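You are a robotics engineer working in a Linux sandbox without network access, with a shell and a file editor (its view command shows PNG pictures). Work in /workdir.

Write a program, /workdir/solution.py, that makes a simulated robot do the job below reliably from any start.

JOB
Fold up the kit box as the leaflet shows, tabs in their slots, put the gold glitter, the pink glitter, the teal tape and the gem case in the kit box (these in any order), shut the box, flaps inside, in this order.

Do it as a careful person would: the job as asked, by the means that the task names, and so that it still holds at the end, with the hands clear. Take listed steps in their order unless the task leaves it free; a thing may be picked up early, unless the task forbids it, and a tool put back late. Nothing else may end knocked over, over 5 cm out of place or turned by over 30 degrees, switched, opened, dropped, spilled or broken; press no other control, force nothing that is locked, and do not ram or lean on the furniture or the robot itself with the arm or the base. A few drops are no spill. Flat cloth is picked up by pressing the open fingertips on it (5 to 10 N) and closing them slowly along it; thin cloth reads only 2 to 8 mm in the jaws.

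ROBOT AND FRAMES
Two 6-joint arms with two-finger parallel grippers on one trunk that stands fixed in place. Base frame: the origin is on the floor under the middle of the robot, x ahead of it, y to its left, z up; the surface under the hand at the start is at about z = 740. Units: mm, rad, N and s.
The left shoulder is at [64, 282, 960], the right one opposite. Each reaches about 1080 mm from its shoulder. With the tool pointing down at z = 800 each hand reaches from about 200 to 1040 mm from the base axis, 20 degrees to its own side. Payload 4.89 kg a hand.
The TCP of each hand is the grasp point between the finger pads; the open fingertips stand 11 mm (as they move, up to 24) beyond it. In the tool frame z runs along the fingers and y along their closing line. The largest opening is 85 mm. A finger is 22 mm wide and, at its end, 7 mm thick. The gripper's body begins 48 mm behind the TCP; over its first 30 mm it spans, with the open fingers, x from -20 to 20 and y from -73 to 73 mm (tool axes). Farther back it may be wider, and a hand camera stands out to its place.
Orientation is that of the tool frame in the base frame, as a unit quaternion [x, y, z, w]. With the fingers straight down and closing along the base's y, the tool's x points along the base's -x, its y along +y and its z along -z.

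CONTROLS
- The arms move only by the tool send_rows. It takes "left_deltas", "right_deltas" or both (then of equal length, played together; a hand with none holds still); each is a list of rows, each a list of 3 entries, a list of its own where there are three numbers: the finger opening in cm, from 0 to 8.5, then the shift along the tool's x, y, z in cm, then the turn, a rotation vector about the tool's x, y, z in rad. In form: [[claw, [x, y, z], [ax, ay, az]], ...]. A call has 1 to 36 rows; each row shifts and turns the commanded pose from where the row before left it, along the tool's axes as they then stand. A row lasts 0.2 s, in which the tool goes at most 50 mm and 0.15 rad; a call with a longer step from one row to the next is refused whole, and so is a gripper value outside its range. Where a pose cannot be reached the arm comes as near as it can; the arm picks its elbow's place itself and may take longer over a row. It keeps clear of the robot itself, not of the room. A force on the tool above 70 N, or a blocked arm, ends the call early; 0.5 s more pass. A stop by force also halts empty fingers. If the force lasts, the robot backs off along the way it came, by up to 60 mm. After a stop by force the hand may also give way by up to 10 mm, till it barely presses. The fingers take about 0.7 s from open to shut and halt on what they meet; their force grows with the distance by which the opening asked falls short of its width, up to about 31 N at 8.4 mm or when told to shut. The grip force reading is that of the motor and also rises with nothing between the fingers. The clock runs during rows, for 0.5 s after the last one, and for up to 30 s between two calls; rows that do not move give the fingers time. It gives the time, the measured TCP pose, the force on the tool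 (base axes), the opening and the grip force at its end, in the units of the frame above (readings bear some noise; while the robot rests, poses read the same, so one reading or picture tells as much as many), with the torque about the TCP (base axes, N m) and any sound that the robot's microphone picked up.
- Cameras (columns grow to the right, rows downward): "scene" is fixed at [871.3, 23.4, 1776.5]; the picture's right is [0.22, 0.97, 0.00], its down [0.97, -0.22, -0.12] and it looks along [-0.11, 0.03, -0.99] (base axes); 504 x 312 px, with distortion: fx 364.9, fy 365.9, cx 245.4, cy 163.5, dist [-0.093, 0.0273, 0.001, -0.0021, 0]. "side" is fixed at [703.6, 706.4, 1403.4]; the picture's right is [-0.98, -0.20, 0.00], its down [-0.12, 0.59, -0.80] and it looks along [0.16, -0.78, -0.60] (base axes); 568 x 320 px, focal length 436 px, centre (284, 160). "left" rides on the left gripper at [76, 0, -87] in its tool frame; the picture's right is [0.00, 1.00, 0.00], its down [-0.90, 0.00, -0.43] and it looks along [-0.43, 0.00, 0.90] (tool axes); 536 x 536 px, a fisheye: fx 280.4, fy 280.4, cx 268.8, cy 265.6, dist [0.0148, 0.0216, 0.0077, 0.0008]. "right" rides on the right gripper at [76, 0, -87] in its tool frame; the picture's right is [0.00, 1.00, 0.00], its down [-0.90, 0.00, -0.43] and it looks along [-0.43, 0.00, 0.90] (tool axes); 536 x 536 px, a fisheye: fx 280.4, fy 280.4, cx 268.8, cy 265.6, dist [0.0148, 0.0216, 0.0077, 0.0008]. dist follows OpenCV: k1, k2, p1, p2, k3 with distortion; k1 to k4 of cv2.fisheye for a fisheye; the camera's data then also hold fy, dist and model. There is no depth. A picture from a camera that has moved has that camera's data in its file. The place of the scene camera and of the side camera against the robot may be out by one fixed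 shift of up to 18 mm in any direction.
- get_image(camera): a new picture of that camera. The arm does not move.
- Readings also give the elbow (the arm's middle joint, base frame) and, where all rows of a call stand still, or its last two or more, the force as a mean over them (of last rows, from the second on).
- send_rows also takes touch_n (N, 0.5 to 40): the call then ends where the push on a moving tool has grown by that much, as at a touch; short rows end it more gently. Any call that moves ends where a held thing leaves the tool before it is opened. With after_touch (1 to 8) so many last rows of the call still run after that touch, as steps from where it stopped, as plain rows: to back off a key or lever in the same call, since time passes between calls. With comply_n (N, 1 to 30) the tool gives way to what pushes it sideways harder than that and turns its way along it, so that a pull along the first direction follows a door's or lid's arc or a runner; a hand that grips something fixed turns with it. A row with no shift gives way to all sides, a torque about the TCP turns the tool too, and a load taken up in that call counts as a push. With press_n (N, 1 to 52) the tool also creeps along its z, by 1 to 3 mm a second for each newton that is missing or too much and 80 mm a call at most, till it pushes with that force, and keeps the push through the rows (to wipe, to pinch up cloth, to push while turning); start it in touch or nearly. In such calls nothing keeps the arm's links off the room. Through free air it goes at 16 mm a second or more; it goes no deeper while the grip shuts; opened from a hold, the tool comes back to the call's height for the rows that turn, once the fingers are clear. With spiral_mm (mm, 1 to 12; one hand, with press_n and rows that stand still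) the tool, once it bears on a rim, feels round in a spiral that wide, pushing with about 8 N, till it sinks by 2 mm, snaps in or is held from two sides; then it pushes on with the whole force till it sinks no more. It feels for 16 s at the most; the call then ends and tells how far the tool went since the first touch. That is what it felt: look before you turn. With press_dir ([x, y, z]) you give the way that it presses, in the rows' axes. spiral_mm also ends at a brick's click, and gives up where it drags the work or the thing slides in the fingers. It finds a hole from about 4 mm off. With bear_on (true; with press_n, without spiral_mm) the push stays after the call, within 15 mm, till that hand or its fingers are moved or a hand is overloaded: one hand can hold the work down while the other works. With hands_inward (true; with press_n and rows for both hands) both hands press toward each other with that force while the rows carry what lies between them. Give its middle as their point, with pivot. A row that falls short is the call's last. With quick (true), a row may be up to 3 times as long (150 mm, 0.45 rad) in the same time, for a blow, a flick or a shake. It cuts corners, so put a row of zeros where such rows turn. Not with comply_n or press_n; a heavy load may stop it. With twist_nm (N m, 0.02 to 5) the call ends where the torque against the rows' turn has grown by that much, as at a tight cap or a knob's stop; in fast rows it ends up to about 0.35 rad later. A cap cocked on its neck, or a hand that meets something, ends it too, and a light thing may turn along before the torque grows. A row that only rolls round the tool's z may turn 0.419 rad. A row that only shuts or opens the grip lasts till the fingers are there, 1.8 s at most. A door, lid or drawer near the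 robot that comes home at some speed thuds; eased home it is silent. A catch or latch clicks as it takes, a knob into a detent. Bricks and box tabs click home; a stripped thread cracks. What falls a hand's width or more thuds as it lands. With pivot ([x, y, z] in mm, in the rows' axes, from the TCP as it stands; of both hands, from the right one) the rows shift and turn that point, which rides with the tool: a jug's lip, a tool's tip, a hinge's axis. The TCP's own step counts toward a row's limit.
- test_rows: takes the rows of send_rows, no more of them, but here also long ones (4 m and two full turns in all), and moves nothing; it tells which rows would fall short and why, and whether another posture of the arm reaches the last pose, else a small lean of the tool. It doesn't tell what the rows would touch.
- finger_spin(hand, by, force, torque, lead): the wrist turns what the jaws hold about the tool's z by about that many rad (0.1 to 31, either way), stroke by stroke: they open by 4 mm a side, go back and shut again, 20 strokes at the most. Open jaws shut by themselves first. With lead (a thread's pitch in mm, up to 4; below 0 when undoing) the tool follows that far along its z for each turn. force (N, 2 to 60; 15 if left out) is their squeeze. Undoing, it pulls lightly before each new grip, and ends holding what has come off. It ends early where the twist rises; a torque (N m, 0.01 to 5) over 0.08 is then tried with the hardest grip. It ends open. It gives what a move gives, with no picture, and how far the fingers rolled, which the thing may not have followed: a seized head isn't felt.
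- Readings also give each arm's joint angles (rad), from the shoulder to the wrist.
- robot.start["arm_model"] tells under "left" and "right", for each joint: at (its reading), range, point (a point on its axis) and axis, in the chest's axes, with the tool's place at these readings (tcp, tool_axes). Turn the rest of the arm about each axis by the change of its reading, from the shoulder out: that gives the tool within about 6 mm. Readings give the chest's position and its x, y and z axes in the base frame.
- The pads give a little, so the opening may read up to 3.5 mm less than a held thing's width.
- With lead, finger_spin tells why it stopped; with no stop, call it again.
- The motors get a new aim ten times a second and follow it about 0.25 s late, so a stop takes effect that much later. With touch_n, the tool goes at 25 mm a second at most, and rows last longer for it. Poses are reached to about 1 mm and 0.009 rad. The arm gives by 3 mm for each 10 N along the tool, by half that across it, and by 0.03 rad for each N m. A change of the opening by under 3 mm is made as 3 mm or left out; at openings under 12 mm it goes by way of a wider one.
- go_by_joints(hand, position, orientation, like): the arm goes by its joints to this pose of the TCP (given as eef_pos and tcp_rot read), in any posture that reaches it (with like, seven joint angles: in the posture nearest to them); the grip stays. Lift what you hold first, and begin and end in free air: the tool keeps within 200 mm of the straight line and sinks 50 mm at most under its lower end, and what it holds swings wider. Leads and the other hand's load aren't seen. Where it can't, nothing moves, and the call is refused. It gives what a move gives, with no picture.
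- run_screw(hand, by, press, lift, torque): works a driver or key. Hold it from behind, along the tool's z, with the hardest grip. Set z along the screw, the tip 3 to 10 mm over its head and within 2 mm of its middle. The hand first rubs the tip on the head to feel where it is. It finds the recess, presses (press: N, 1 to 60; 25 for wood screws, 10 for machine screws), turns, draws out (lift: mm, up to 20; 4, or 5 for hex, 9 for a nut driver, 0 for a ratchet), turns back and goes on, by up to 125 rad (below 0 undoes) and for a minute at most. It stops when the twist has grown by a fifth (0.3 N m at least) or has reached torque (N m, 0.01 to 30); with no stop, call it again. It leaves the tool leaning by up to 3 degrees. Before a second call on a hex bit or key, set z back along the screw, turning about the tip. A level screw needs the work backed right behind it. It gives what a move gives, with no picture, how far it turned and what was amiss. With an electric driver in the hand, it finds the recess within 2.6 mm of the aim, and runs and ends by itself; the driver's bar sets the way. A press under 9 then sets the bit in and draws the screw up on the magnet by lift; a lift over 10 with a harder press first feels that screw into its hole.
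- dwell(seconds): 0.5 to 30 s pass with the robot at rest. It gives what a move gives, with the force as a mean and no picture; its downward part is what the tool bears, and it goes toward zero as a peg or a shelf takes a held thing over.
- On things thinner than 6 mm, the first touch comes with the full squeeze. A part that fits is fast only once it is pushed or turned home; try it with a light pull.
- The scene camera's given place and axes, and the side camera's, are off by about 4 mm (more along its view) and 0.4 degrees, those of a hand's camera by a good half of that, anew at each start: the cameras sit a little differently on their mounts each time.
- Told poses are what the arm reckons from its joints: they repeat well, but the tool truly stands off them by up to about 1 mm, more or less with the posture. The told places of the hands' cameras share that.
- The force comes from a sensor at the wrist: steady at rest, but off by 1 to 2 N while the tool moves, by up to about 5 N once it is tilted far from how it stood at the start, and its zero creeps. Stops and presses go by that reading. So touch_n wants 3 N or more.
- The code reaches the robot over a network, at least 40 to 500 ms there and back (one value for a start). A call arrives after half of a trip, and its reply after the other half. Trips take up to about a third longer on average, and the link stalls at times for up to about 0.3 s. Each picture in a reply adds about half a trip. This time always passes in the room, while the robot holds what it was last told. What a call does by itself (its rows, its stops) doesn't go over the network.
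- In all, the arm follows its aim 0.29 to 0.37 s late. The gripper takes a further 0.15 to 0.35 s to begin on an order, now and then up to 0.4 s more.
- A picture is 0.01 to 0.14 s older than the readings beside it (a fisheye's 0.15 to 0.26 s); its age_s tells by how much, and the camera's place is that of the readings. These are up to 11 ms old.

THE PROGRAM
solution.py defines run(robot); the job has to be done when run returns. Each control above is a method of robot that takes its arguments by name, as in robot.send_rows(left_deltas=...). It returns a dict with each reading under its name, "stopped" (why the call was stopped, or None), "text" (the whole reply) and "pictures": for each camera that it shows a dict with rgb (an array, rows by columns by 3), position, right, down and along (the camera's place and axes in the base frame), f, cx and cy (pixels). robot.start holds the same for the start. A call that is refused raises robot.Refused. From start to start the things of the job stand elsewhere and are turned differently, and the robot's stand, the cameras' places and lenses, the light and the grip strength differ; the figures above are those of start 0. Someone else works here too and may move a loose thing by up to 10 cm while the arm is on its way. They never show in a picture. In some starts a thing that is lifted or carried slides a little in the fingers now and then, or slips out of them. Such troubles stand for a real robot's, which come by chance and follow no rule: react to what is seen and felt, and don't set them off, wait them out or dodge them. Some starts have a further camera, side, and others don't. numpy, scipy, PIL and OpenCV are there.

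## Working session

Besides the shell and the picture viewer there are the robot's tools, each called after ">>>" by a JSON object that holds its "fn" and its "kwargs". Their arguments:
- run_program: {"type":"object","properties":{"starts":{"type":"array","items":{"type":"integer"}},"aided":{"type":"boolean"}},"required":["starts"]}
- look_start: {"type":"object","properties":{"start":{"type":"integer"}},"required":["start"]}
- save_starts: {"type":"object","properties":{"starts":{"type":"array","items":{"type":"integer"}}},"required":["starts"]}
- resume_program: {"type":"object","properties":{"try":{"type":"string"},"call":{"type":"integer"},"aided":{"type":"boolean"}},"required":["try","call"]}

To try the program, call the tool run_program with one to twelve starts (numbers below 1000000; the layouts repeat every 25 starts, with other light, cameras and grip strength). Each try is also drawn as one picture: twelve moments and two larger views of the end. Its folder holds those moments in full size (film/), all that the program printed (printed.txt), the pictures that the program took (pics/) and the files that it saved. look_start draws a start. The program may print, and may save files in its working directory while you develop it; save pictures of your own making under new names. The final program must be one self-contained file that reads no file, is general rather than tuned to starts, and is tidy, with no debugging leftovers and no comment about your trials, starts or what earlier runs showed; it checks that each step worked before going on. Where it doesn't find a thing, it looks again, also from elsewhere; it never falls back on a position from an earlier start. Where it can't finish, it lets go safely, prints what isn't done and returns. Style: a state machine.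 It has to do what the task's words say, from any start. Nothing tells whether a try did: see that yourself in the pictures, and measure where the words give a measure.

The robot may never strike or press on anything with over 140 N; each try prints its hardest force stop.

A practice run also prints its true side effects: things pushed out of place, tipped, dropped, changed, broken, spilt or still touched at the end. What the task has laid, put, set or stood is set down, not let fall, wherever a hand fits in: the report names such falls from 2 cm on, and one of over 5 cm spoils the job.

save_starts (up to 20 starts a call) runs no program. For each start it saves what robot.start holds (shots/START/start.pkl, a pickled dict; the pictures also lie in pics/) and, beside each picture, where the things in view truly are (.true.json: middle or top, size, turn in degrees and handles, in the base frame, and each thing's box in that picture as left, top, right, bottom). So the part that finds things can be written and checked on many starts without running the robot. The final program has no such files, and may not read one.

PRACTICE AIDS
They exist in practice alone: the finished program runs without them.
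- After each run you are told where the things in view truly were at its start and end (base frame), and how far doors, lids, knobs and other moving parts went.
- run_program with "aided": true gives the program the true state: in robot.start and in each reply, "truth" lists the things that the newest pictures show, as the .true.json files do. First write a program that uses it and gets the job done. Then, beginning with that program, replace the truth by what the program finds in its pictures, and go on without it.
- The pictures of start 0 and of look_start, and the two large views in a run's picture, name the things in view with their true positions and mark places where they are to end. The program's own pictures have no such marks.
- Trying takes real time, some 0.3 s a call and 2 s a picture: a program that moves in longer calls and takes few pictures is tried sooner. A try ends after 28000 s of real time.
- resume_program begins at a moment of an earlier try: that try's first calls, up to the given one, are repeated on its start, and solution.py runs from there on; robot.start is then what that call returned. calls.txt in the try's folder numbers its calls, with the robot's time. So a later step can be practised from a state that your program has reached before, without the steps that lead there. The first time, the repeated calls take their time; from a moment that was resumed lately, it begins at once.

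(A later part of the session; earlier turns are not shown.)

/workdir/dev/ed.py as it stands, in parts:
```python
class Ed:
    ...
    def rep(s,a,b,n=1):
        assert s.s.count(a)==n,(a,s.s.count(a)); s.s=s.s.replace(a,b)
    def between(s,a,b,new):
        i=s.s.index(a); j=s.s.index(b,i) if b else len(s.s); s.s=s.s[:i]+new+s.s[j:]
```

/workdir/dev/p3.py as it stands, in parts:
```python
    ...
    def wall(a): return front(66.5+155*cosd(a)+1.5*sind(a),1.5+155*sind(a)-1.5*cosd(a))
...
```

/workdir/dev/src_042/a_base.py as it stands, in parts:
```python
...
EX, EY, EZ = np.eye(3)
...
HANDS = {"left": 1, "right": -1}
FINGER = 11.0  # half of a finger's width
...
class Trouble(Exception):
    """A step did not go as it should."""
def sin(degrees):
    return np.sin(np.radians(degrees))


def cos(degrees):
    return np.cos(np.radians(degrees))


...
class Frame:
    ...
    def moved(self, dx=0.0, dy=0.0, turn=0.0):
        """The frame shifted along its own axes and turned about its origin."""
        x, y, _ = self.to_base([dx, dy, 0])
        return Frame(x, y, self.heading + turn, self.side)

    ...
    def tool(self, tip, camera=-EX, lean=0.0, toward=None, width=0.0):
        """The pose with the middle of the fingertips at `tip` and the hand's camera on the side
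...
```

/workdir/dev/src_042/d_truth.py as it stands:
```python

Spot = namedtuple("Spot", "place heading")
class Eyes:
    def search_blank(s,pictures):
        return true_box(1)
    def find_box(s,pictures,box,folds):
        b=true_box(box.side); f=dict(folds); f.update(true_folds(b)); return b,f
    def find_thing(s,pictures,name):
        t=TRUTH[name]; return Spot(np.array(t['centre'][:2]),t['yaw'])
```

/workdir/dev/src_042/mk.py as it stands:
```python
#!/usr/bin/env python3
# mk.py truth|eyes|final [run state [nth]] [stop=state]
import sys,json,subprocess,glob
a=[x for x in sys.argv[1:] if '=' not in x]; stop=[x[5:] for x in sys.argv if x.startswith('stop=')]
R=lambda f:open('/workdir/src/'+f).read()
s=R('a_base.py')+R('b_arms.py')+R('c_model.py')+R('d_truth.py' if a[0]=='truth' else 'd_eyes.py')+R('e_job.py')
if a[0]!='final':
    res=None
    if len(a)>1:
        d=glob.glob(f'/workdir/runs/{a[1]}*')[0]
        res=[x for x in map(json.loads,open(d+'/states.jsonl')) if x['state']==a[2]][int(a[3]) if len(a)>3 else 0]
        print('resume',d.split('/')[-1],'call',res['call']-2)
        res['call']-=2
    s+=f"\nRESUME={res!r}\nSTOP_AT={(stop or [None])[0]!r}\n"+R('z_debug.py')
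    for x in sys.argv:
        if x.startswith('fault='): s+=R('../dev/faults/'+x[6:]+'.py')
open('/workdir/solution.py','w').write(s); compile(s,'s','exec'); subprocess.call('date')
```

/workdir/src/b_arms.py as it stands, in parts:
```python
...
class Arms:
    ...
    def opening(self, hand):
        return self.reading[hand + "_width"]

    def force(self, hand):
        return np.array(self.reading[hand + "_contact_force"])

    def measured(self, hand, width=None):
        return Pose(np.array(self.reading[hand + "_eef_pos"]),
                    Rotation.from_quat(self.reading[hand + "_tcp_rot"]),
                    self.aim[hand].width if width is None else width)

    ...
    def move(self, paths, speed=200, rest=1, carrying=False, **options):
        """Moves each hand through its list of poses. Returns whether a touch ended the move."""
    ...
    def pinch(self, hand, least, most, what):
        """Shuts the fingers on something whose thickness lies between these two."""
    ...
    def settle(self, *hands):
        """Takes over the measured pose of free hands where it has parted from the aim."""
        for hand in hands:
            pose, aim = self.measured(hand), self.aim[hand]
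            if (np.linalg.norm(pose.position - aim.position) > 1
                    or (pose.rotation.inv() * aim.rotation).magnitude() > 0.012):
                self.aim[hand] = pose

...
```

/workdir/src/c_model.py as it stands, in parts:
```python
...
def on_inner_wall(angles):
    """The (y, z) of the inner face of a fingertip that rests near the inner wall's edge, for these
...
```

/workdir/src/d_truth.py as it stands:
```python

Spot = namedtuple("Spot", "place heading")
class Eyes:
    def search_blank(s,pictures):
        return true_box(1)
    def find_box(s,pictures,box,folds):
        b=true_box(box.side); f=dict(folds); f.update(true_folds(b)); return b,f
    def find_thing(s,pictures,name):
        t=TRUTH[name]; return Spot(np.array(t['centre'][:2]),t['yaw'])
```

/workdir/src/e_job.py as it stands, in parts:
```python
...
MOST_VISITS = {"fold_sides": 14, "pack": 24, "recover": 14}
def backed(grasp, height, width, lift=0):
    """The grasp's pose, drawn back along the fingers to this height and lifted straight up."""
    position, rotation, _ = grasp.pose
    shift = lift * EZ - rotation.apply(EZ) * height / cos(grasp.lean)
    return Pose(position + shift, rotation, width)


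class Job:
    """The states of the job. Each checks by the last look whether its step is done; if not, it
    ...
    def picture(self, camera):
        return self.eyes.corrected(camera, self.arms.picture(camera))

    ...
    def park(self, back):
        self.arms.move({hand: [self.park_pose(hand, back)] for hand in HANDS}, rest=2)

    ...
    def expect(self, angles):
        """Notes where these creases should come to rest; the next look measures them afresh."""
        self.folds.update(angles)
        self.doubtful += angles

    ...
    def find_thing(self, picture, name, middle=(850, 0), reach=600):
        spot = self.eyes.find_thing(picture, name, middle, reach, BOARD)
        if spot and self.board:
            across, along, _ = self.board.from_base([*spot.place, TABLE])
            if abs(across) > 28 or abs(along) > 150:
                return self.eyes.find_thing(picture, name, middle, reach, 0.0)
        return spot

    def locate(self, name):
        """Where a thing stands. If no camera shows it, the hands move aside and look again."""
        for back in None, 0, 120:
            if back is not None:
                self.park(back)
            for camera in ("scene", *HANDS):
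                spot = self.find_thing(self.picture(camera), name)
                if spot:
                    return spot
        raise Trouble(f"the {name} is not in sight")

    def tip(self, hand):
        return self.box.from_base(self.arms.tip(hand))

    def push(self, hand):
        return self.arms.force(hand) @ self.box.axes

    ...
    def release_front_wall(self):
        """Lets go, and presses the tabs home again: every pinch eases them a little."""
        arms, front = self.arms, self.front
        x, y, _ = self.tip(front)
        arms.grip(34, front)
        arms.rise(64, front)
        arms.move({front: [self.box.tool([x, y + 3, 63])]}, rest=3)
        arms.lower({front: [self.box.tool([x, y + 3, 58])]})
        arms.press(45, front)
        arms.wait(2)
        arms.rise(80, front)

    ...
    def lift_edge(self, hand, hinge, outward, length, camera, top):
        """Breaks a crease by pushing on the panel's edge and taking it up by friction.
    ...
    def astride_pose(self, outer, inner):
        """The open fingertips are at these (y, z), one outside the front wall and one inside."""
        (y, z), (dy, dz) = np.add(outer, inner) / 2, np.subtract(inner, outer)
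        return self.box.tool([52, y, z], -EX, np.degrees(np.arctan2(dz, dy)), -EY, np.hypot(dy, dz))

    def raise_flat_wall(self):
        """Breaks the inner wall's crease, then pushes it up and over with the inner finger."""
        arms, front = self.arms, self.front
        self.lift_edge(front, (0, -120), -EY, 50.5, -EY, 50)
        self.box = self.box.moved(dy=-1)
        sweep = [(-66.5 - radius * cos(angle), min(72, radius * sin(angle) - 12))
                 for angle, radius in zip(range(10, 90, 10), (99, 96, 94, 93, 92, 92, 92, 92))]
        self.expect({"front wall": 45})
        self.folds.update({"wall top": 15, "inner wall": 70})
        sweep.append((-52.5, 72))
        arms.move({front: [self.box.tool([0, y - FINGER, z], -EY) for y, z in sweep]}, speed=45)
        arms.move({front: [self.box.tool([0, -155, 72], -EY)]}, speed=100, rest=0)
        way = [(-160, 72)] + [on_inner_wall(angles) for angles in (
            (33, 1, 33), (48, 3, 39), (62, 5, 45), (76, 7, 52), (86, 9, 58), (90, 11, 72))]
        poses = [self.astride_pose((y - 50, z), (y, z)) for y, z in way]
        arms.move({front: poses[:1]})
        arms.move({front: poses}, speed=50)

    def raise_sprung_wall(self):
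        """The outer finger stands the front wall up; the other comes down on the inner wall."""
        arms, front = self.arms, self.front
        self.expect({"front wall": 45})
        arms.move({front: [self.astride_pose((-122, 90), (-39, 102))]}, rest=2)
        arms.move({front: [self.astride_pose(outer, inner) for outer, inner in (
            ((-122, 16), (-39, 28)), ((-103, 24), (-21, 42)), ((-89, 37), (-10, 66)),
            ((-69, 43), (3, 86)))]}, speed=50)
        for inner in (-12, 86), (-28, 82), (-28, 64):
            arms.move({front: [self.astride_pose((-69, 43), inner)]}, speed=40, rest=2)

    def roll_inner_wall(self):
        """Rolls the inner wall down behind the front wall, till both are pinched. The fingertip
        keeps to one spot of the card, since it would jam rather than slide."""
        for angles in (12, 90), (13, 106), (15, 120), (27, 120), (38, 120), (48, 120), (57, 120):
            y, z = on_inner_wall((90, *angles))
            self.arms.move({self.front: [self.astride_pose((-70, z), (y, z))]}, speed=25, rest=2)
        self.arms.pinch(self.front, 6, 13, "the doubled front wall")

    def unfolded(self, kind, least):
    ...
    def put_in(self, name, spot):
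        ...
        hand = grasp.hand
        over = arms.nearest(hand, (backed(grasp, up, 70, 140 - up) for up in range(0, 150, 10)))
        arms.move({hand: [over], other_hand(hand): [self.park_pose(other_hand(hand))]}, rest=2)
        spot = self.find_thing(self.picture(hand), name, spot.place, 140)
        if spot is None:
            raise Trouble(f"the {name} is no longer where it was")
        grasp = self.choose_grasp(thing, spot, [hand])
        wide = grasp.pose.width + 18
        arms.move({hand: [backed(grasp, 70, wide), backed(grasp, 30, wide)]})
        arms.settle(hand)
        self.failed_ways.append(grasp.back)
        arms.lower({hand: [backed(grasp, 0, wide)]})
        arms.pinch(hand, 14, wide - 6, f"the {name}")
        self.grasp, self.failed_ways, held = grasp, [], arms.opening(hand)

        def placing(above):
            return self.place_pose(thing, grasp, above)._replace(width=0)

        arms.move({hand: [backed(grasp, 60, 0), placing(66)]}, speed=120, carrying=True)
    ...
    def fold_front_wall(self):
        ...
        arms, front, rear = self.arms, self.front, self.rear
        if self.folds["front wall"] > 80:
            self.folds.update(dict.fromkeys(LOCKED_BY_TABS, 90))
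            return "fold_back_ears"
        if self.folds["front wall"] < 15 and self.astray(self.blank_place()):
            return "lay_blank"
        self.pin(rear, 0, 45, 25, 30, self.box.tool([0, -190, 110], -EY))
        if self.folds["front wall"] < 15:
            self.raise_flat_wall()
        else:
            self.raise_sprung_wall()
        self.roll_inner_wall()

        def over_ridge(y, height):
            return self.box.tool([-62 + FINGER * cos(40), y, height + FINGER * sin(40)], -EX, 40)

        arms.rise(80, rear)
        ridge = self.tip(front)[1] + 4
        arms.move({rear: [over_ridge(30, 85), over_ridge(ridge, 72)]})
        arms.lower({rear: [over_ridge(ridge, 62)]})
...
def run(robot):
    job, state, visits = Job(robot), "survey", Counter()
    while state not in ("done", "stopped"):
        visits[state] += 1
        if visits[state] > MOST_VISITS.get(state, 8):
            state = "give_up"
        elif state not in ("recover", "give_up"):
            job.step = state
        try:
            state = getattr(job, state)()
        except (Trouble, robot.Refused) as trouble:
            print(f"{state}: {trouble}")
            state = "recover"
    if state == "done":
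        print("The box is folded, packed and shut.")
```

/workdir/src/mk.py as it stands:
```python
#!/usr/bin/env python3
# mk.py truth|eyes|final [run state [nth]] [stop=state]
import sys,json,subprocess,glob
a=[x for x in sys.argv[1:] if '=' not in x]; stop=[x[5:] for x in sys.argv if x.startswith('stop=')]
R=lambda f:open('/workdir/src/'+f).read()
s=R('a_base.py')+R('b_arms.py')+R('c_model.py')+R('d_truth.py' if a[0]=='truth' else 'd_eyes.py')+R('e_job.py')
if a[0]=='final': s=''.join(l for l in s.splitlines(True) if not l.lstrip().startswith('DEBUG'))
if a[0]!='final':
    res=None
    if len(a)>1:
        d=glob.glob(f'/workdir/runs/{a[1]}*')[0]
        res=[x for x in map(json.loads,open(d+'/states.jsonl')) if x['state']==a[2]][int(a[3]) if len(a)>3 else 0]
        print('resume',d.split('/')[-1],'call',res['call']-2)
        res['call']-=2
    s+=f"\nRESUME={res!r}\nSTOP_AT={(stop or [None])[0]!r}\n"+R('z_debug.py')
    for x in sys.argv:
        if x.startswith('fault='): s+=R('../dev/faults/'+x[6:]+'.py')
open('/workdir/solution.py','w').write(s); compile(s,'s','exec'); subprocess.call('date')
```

```bash
cd /workdir/src; cat ../dev/ed.py; python3 - <<'EOF'
exec(open('/workdir/dev/ed.py').read())
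with Ed('e_job.py') as e:
    e.between('    def raise_flat_wall(self):','    def raise_sprung_wall(self):','''    def crease_flat_wall(self):
        """Breaks the inner wall's crease, then pushes on till the front wall's is broken too."""
        arms, front = self.arms, self.front
        self.lift_edge(front, (0, -120), -EY, 50.5, -EY, 50)
        self.box = self.box.moved(dy=-1)
        sweep = [(-66.5 - radius * cos(angle), min(72, radius * sin(angle) - 12))
                 for angle, radius in zip(range(10, 90, 10), (99, 96, 94, 93, 92, 92, 92, 92))]
        sweep.append((-52.5, 72))
        self.expect({"front wall": 35})
        self.folds["inner wall"] = 35
        arms.move({front: [self.box.tool([0, y - FINGER, z], -EY) for y, z in sweep]}, speed=45)
        arms.move({front: [self.box.tool([0, -155, 72], -EY)]}, speed=100, rest=0)

    def raise_open_wall(self):
        """The inner finger pushes the inner wall up and over, which stands the front wall up."""
        arms, front = self.arms, self.front
        way = [(-160, 72)] + [on_inner_wall(angles) for angles in (
            (33, 1, 33), (48, 3, 39), (62, 5, 45), (76, 7, 52), (86, 9, 58), (90, 11, 72))]
        poses = [self.astride_pose((y - 50, z), (y, z)) for y, z in way]
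        arms.move({front: poses[:1]})
        arms.move({front: poses}, speed=50)
        if arms.opening(front) > 51.5:
            raise Trouble("the fingertip gave way to the card")

''')
    e.rep('''    def raise_sprung_wall(self):
        """The outer finger stands the front wall up; the other comes down on the inner wall."""
        arms, front = self.arms, self.front
        self.expect({"front wall": 45})
''','''    def raise_hooked_wall(self):
        """Where the inner wall is well bent already, the outer finger stands the front wall up
        and the other comes down on the inner wall."""
        arms, front = self.arms, self.front
''')
    e.rep('''        for angles in (12, 90), (13, 106), (15, 120), (27, 120), (38, 120), (48, 120), (57, 120):
            y, z = on_inner_wall((90, *angles))
            self.arms.move({self.front: [self.astride_pose((-70, z), (y, z))]}, speed=25, rest=2)
        self.arms.pinch(self.front, 6, 13, "the doubled front wall")
''','''        arms, front = self.arms, self.front
        self.folds.update({"wall top": 8, "inner wall": 72})
        for angles in (12, 90), (13, 106), (15, 120), (27, 120), (38, 120), (48, 120), (57, 120):
            y, z = on_inner_wall((90, *angles))
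            arms.move({front: [self.astride_pose((-70, z), (y, z))]}, speed=25, rest=2)
            if np.linalg.norm(arms.force(front)) > 22:
                raise Trouble("the inner wall does not pass the ears")
        arms.pinch(front, 6, 13, "the doubled front wall")
''')
    e.rep('''            self.raise_flat_wall()
        else:
            self.raise_sprung_wall()
''','''            self.crease_flat_wall()
        self.expect({"front wall": 45})
        if self.folds["inner wall"] < 54:
            self.raise_open_wall()
        else:
            self.raise_hooked_wall()
''')
    e.between('    def locate(self, name):','    def tip(self, hand):','''    def locate(self, name):
        """Where a thing stands, as two pictures agree. Till they do, the hands move aside and
        look again: an arm may hide the thing, or have its colour."""
        seen = []
        for back in None, 0, 120, 240:
            if back is not None:
                self.park(back)
            for camera in ("scene", *HANDS):
                spot = self.find_thing(self.picture(camera), name)
                if spot and any(np.linalg.norm(spot.place - place) < 22 for place in seen):
                    return spot
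                if spot:
                    seen.append(spot.place)
        raise Trouble(f"the {name} is not in sight")

''')
    e.rep('''        arms.move({hand: [backed(grasp, 70, wide), backed(grasp, 30, wide)]})
        arms.settle(hand)
''','''        arms.move({hand: [backed(grasp, 70, wide), backed(grasp, 30, wide)]}, rest=2)
        arms.settle(hand)
        close = self.find_thing(self.picture(hand), name, spot.place, 140)
''')
    e.rep('''    job, state, visits = Job(robot), "survey", Counter()
''','''    job, state, visits, troubles = Job(robot), "survey", Counter(), 0
''')
    e.rep('''        if visits[state] > MOST_VISITS.get(state, 8):
''','''        if visits[state] > MOST_VISITS.get(state, 8) or troubles > 3:
''')
    e.rep('''            state = getattr(job, state)()
''','''            state, troubles = getattr(job, state)(), 0
''')
    e.rep('''            state = "recover"
''','''            state, troubles = "recover", troubles + 1
''')
EOF
cat > ../dev/faults/curl.py <<'EOF'
def _probe(s):
    s.step='fold_front_wall'; s.expect({"front wall": 45}); s.folds["inner wall"]=35
    s.arms.aim[s.front]=s.arms.measured(s.front,50)
    return 'recover'
_i2=Job.__init__
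def _i3(s,r):
    _i2(s,r); s.survey=lambda:_probe(s)
Job.__init__=_i3
EOF
./mk.py eyes 051_start50 fold_front_wall fault=curl stop=fold_back_ears
```

```text
class Ed:
    def __init__(s,p): s.p='/workdir/src/'+p; s.s=open(s.p).read()
    def __enter__(s): return s
    def __exit__(s,t,*a):
        if t is None: open(s.p,'w').write(s.s)
    def rep(s,a,b,n=1):
        assert s.s.count(a)==n,(a,s.s.count(a)); s.s=s.s.replace(a,b)
    def between(s,a,b,new):
        i=s.s.index(a); j=s.s.index(b,i) if b else len(s.s); s.s=s.s[:i]+new+s.s[j:]
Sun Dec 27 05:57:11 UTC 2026
resume 051_start50 call 85
```

>>> {"fn": "resume_program", "kwargs": {"try": "051_start50", "call": 101, "aided": true}}

```text
start 50: the program ran to its end; ended at 346 s after 42 calls; force stops 0; side effects: none; picture: runs/055_start50/film.png
truly, at the start (base frame, mm): kit box middle [772.0, -138.0, 741.0], turned -3.0 degrees; gold glitter middle [981.0, 127.0, 758.0], turned -88.0 degrees; kit box inside top [772.0, -136.0, 743.0], turned -3.0 degrees; pink glitter middle [986.0, -23.0, 758.0], turned -88.0 degrees; teal tape middle [983.0, 52.0, 757.0], turned -88.0 degrees; gem case middle [988.0, -103.0, 757.0], turned -88.0 degrees; kit box left front ear middle [656.0, -225.0, 741.0], turned to -0.0 degrees (shut 90.0, open 0.0); kit box inner wall middle [764.0, -286.0, 741.0], turned to -0.0 degrees (shut 90.0, open 0.0); kit box wall top middle [766.0, -258.0, 741.0], turned to -0.0 degrees (shut 90.0, open 0.0); kit box front wall middle [767.0, -230.0, 741.0], turned to -0.0 degrees (shut 90.0, open 0.0); kit box left side middle [660.0, -132.0, 741.0], turned to -0.0 degrees (shut 90.0, open 0.0); kit box right front ear middle [879.0, -236.0, 741.0], turned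 to -0.0 degrees (shut 90.0, open 0.0); kit box left back ear middle [665.0, -41.0, 741.0], turned to 0.0 degrees (shut 90.0, open 0.0); kit box back wall middle [777.0, -46.0, 741.0], turned to -0.0 degrees (shut 90.0, open 0.0); kit box right side middle [883.0, -144.0, 741.0], turned to -0.0 degrees (shut 90.0, open 0.0); kit box lid flap middle [785.0, 122.0, 741.0], turned to 0.0 degrees (shut 90.0, open 0.0)
truly, at the end (base frame, mm): kit box middle [750.0, -105.0, 742.0], turned 0.0 degrees; gold glitter middle [981.0, 127.0, 758.0], turned -88.0 degrees; kit box inside top [750.0, -103.0, 743.0], turned 0.0 degrees; pink glitter middle [986.0, -23.0, 758.0], turned -88.0 degrees; teal tape middle [983.0, 52.0, 757.0], turned -88.0 degrees; gem case middle [988.0, -103.0, 757.0], turned -88.0 degrees; kit box wall top middle [750.0, -169.0, 791.0], turned to 93.8 degrees (shut 90.0, open 0.0); kit box front wall middle [750.0, -172.0, 767.0], turned to 89.4 degrees (shut 90.0, open 0.0); kit box inner wall middle [750.0, -165.0, 766.0], turned to 85.3 degrees (shut 90.0, open 0.0); kit box left front ear middle [693.0, -168.0, 767.0], turned to 89.6 degrees (shut 90.0, open 0.0); kit box lid middle [752.0, 73.0, 742.0], turned to 0.1 degrees (shut 90.0, open 0.0); kit box left side middle [664.0, -104.0, 767.0], turned to 89.8 degrees (shut 90.0, open 0.0); kit box left back ear middle [659.0, -14.0, 767.0], turned to -10.6 degrees (shut 90.0, open 0.0); kit box back wall middle [751.0, -13.0, 742.0], turned to -0.1 degrees (shut 90.0, open 0.0); kit box right side middle [837.0, -106.0, 767.0], turned to 89.8 degrees (shut 90.0, open 0.0); kit box right back ear middle [842.0, -15.0, 767.0], turned to -10.2 degrees (shut 90.0, open 0.0)
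truly, parts that move: kit box left front ear turns from 90 (shut) to 0 (open) degrees: -0 at the start, -0 to 91 on the way, 89.6 at the end; kit box inner wall turns from 90 (shut) to 0 (open) degrees: -0 at the start, -0 to 123.1 on the way, 85.3 at the end; kit box wall top turns from 90 (shut) to 0 (open) degrees: -0 at the start, -0 to 95 on the way, 93.8 at the end; kit box front wall turns from 90 (shut) to 0 (open) degrees: -0 at the start, -0 to 90.6 on the way, 89.4 at the end; kit box left side turns from 90 (shut) to 0 (open) degrees: -0 at the start, -0 to 89.8 on the way, 89.8 at the end; kit box right front ear turns from 90 (shut) to 0 (open) degrees: -0 at the start, -0 to 91 on the way, 89.6 at the end; kit box left back ear turns from 90 (shut) to 0 (open) degrees: 0 at the start, -10.6 to 0 on the way, -10.6 at the end; kit box back wall turns from 90 (shut) to 0 (open) degrees: -0 at the start, -1.6 to 0.4 on the way, -0.1 at the end
```

```bash
cd /workdir; cut -c1-170 runs/055_start50/log.txt | head -42
```

```text
86 let_go/grip:210 L(3,46,7.4)f(-2,4,24) F(51,-52,71.2)f(-1,-1,2)w73.7 |2,2,-1 IW=62 fFE=91 WT=9 FW=91 fS=83 fBE=-10 nBE=-11 nS=83 nFE=87
87 let_go/rise:236 L(3,46,7.4)f(-3,5,25) F(51,-51,119.7)w73.2 |2,2,-1 IW=35 fFE=86 WT=1 FW=43
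88 let_go/rise:236 L(0,110,106.6)f(-1,-1,-2) |2,3,-1
89 let_go/rise:236 L(0,118,120.0)f(-1,-1,-2) |2,3,-1
90 look/hover:734 L(-10,155,164.8) F(-9,-66,163.3) |2,3,-1
LOOK d(1,2,-0) m0.61 err(-0.8,-1.0,0.4) FW45/43
== fold_front_wall after call 92 t=276
93 fold_front_wall/pin:798 L(-0,45,70.2) F(-1,-189,110.1) |1,1,-0
94 pin/lower:203 L(-0,45,12.0) |1,1,-0
95 pin/press:224 L(0,44,7.5)f(-8,1,24) |1,1,-0
96 fold_front_wall/raise_open_wall:980 L(0,44,7.5)f(-7,1,24) F(51,-185,72.1)w50.4 |1,1,-0
97 fold_front_wall/raise_open_wall:981 L(1,44,7.5)f(-6,1,24) F(51,-53,66.4)f(0,-1,3)w50.9 |1,1,-0 IW=66 fFE=91 WT=11 FW=91
98 fold_front_wall/roll_inner_wall:1003 L(1,44,7.5)f(-6,1,24) F(51,-49,53.3)f(0,-1,3)w42.5 |1,1,-0 IW=85 nFE=91
99 fold_front_wall/roll_inner_wall:1003 L(1,44,7.4)f(-6,0,23) F(52,-50,43.2)f(-0,-0,3)w38.4 |1,1,-0 IW=102
100 fold_front_wall/roll_inner_wall:1003 L(1,44,7.4)f(-5,0,23) F(52,-52,35.9)f(1,1,6)w32.9 |1,1,-0 IW=115
101 fold_front_wall/roll_inner_wall:1003 L(1,44,7.3)f(-4,-0,25) F(52,-53,32.4)f(0,5,9)w29.3 |1,1,-0 WT=17
102 fold_front_wall/roll_inner_wall:1003 L(1,44,7.3)f(-4,-0,25) F(52,-54,28.9)f(-1,6,10)w26.4 |1,1,-0 IW=119 WT=23
103 fold_front_wall/roll_inner_wall:1003 L(1,44,7.3)f(-4,-1,25) F(52,-58,24.0)f(0,4,7)w18.5 |2,0,-0 IW=123 WT=36 fS=87 nS=87
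104 fold_front_wall/roll_inner_wall:1003 L(1,44,7.3)f(-4,-1,25) F(51,-60,21.7)f(2,6,6)w14.4 |2,0,-0 WT=45
105 pinch/grip:210 L(1,44,7.3)f(-4,-0,25) F(52,-62,19.7)f(2,1,3)w9.1 |2,0,-0 WT=58
106 fold_front_wall/rise:236 L(-0,44,66.8)f(-1,-1,-2) |2,0,-0
107 fold_front_wall/rise:236 L(-1,44,80.4) |2,0,-0
108 fold_front_wall:1294 L(-53,-58,79.3)f(-0,-1,-2) |2,1,-0
109 fold_front_wall/lower:203 L(-53,-58,69.2)f(-1,-2,-2) |2,1,-0 IW=120
110 fold_front_wall/press:224 L(-53,-59,60.7)f(-5,5,33) |1,0,0 t1
111 fold_front_wall:1299 L(-53,-59,60.6)f(-6,4,40) F(52,-64,19.3)f(2,4,2)w9.1 |2,0,-1 t2 WT=61
112 fold_front_wall/grip:210 L(-53,-61,56.6)f(-3,1,40) F(52,-64,19.1)w13.2 |2,-1,-1 t4 IW=86 WT=95 fS=90 nS=90 heard: click, click
113 fold_front_wall:1301 L(-53,-60,56.5)f(-3,1,40) F(52,-64,19.2)w13.2 |2,-1,-1 t3
114 fold_front_wall/rise:236 L(-53,-59,59.7)f(-0,-2,-3) |2,-1,0
115 fold_front_wall/rise:236 L(-53,-59,85.0)f(-0,-2,-2) |2,-1,0
116 fold_front_wall:1311 L(-1,151,119.5) |2,-1,0
117 release_front_wall/grip:210 F(52,-64,19.4)w34.1 |2,-1,0
118 release_front_wall/rise:236 F(52,-65,63.5)w34.1 |2,-1,0
119 fold_front_wall/release_front_wall:823 F(53,-62,63.8) |2,-1,0
120 release_front_wall/lower:203 F(52,-61,58.6) |2,-1,0
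121 release_front_wall/press:224 F(52,-61,51.2)f(-9,0,39) |2,-1,0
122 fold_front_wall/release_front_wall:826 L(-2,151,120.5) F(53,-61,51.2)f(-9,0,43) |2,-1,0
123 release_front_wall/rise:236 F(52,-62,56.8) |2,-1,0
124 release_front_wall/rise:236 F(53,-62,79.9) |2,-1,0
125 look/hover:734 L(-11,156,164.4) F(-10,-65,165.0) |2,-1,0
LOOK d(2,-1,0) m0.66 err(-0.1,0.1,0.1) FW90/89
== fold_front_wall after call 127 t=345
```

```bash
cd /workdir/src; ./mk.py eyes; cat ../dev/sum.sh
```

```text
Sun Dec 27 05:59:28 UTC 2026
#!/bin/bash
# sum.sh runprefix : troubles, worst look error, highest forces, end
cd /workdir; date; for d in runs/${1}*; do python3 - $d <<'PY'
import sys,re,numpy as np
d=sys.argv[1]; L=open(d+'/log.txt').read().split('\n'); st=''; top={}; err=[]; o=[]
for l in L:
    if l.startswith('== '): st=l.split()[1]
    if l.startswith('!!') or 'Error' in l or ' STOP' in l or 'thud' in l: o.append(l[:130])
    m=re.search(r'err\((.*?)\)',l)
    if m: err.append([float(x) for x in m.group(1).split(',')])
    if l.startswith('LOOK'):
        v=[float(x) for x in re.search(r'd\((.*?)\)',l).group(1).split(',')]
        if st!='survey' and (max(abs(v[0]),abs(v[1]))>8 or abs(v[2])>3): o.append(f'{st} moved{v}')
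    for m in re.finditer(r'f\((.*?)\)',l):
        f=np.linalg.norm([float(x) for x in m.group(1).split(',')]); top[st]=max(top.get(st,0),f)
print(d[5:],L[-2][:16],'err',np.abs(err).max(0) if err else '','F',{k[-5:]:int(v) for k,v in top.items() if v>(52 if k.startswith('fold') else 20)},*o,sep=' ')
PY
done
```

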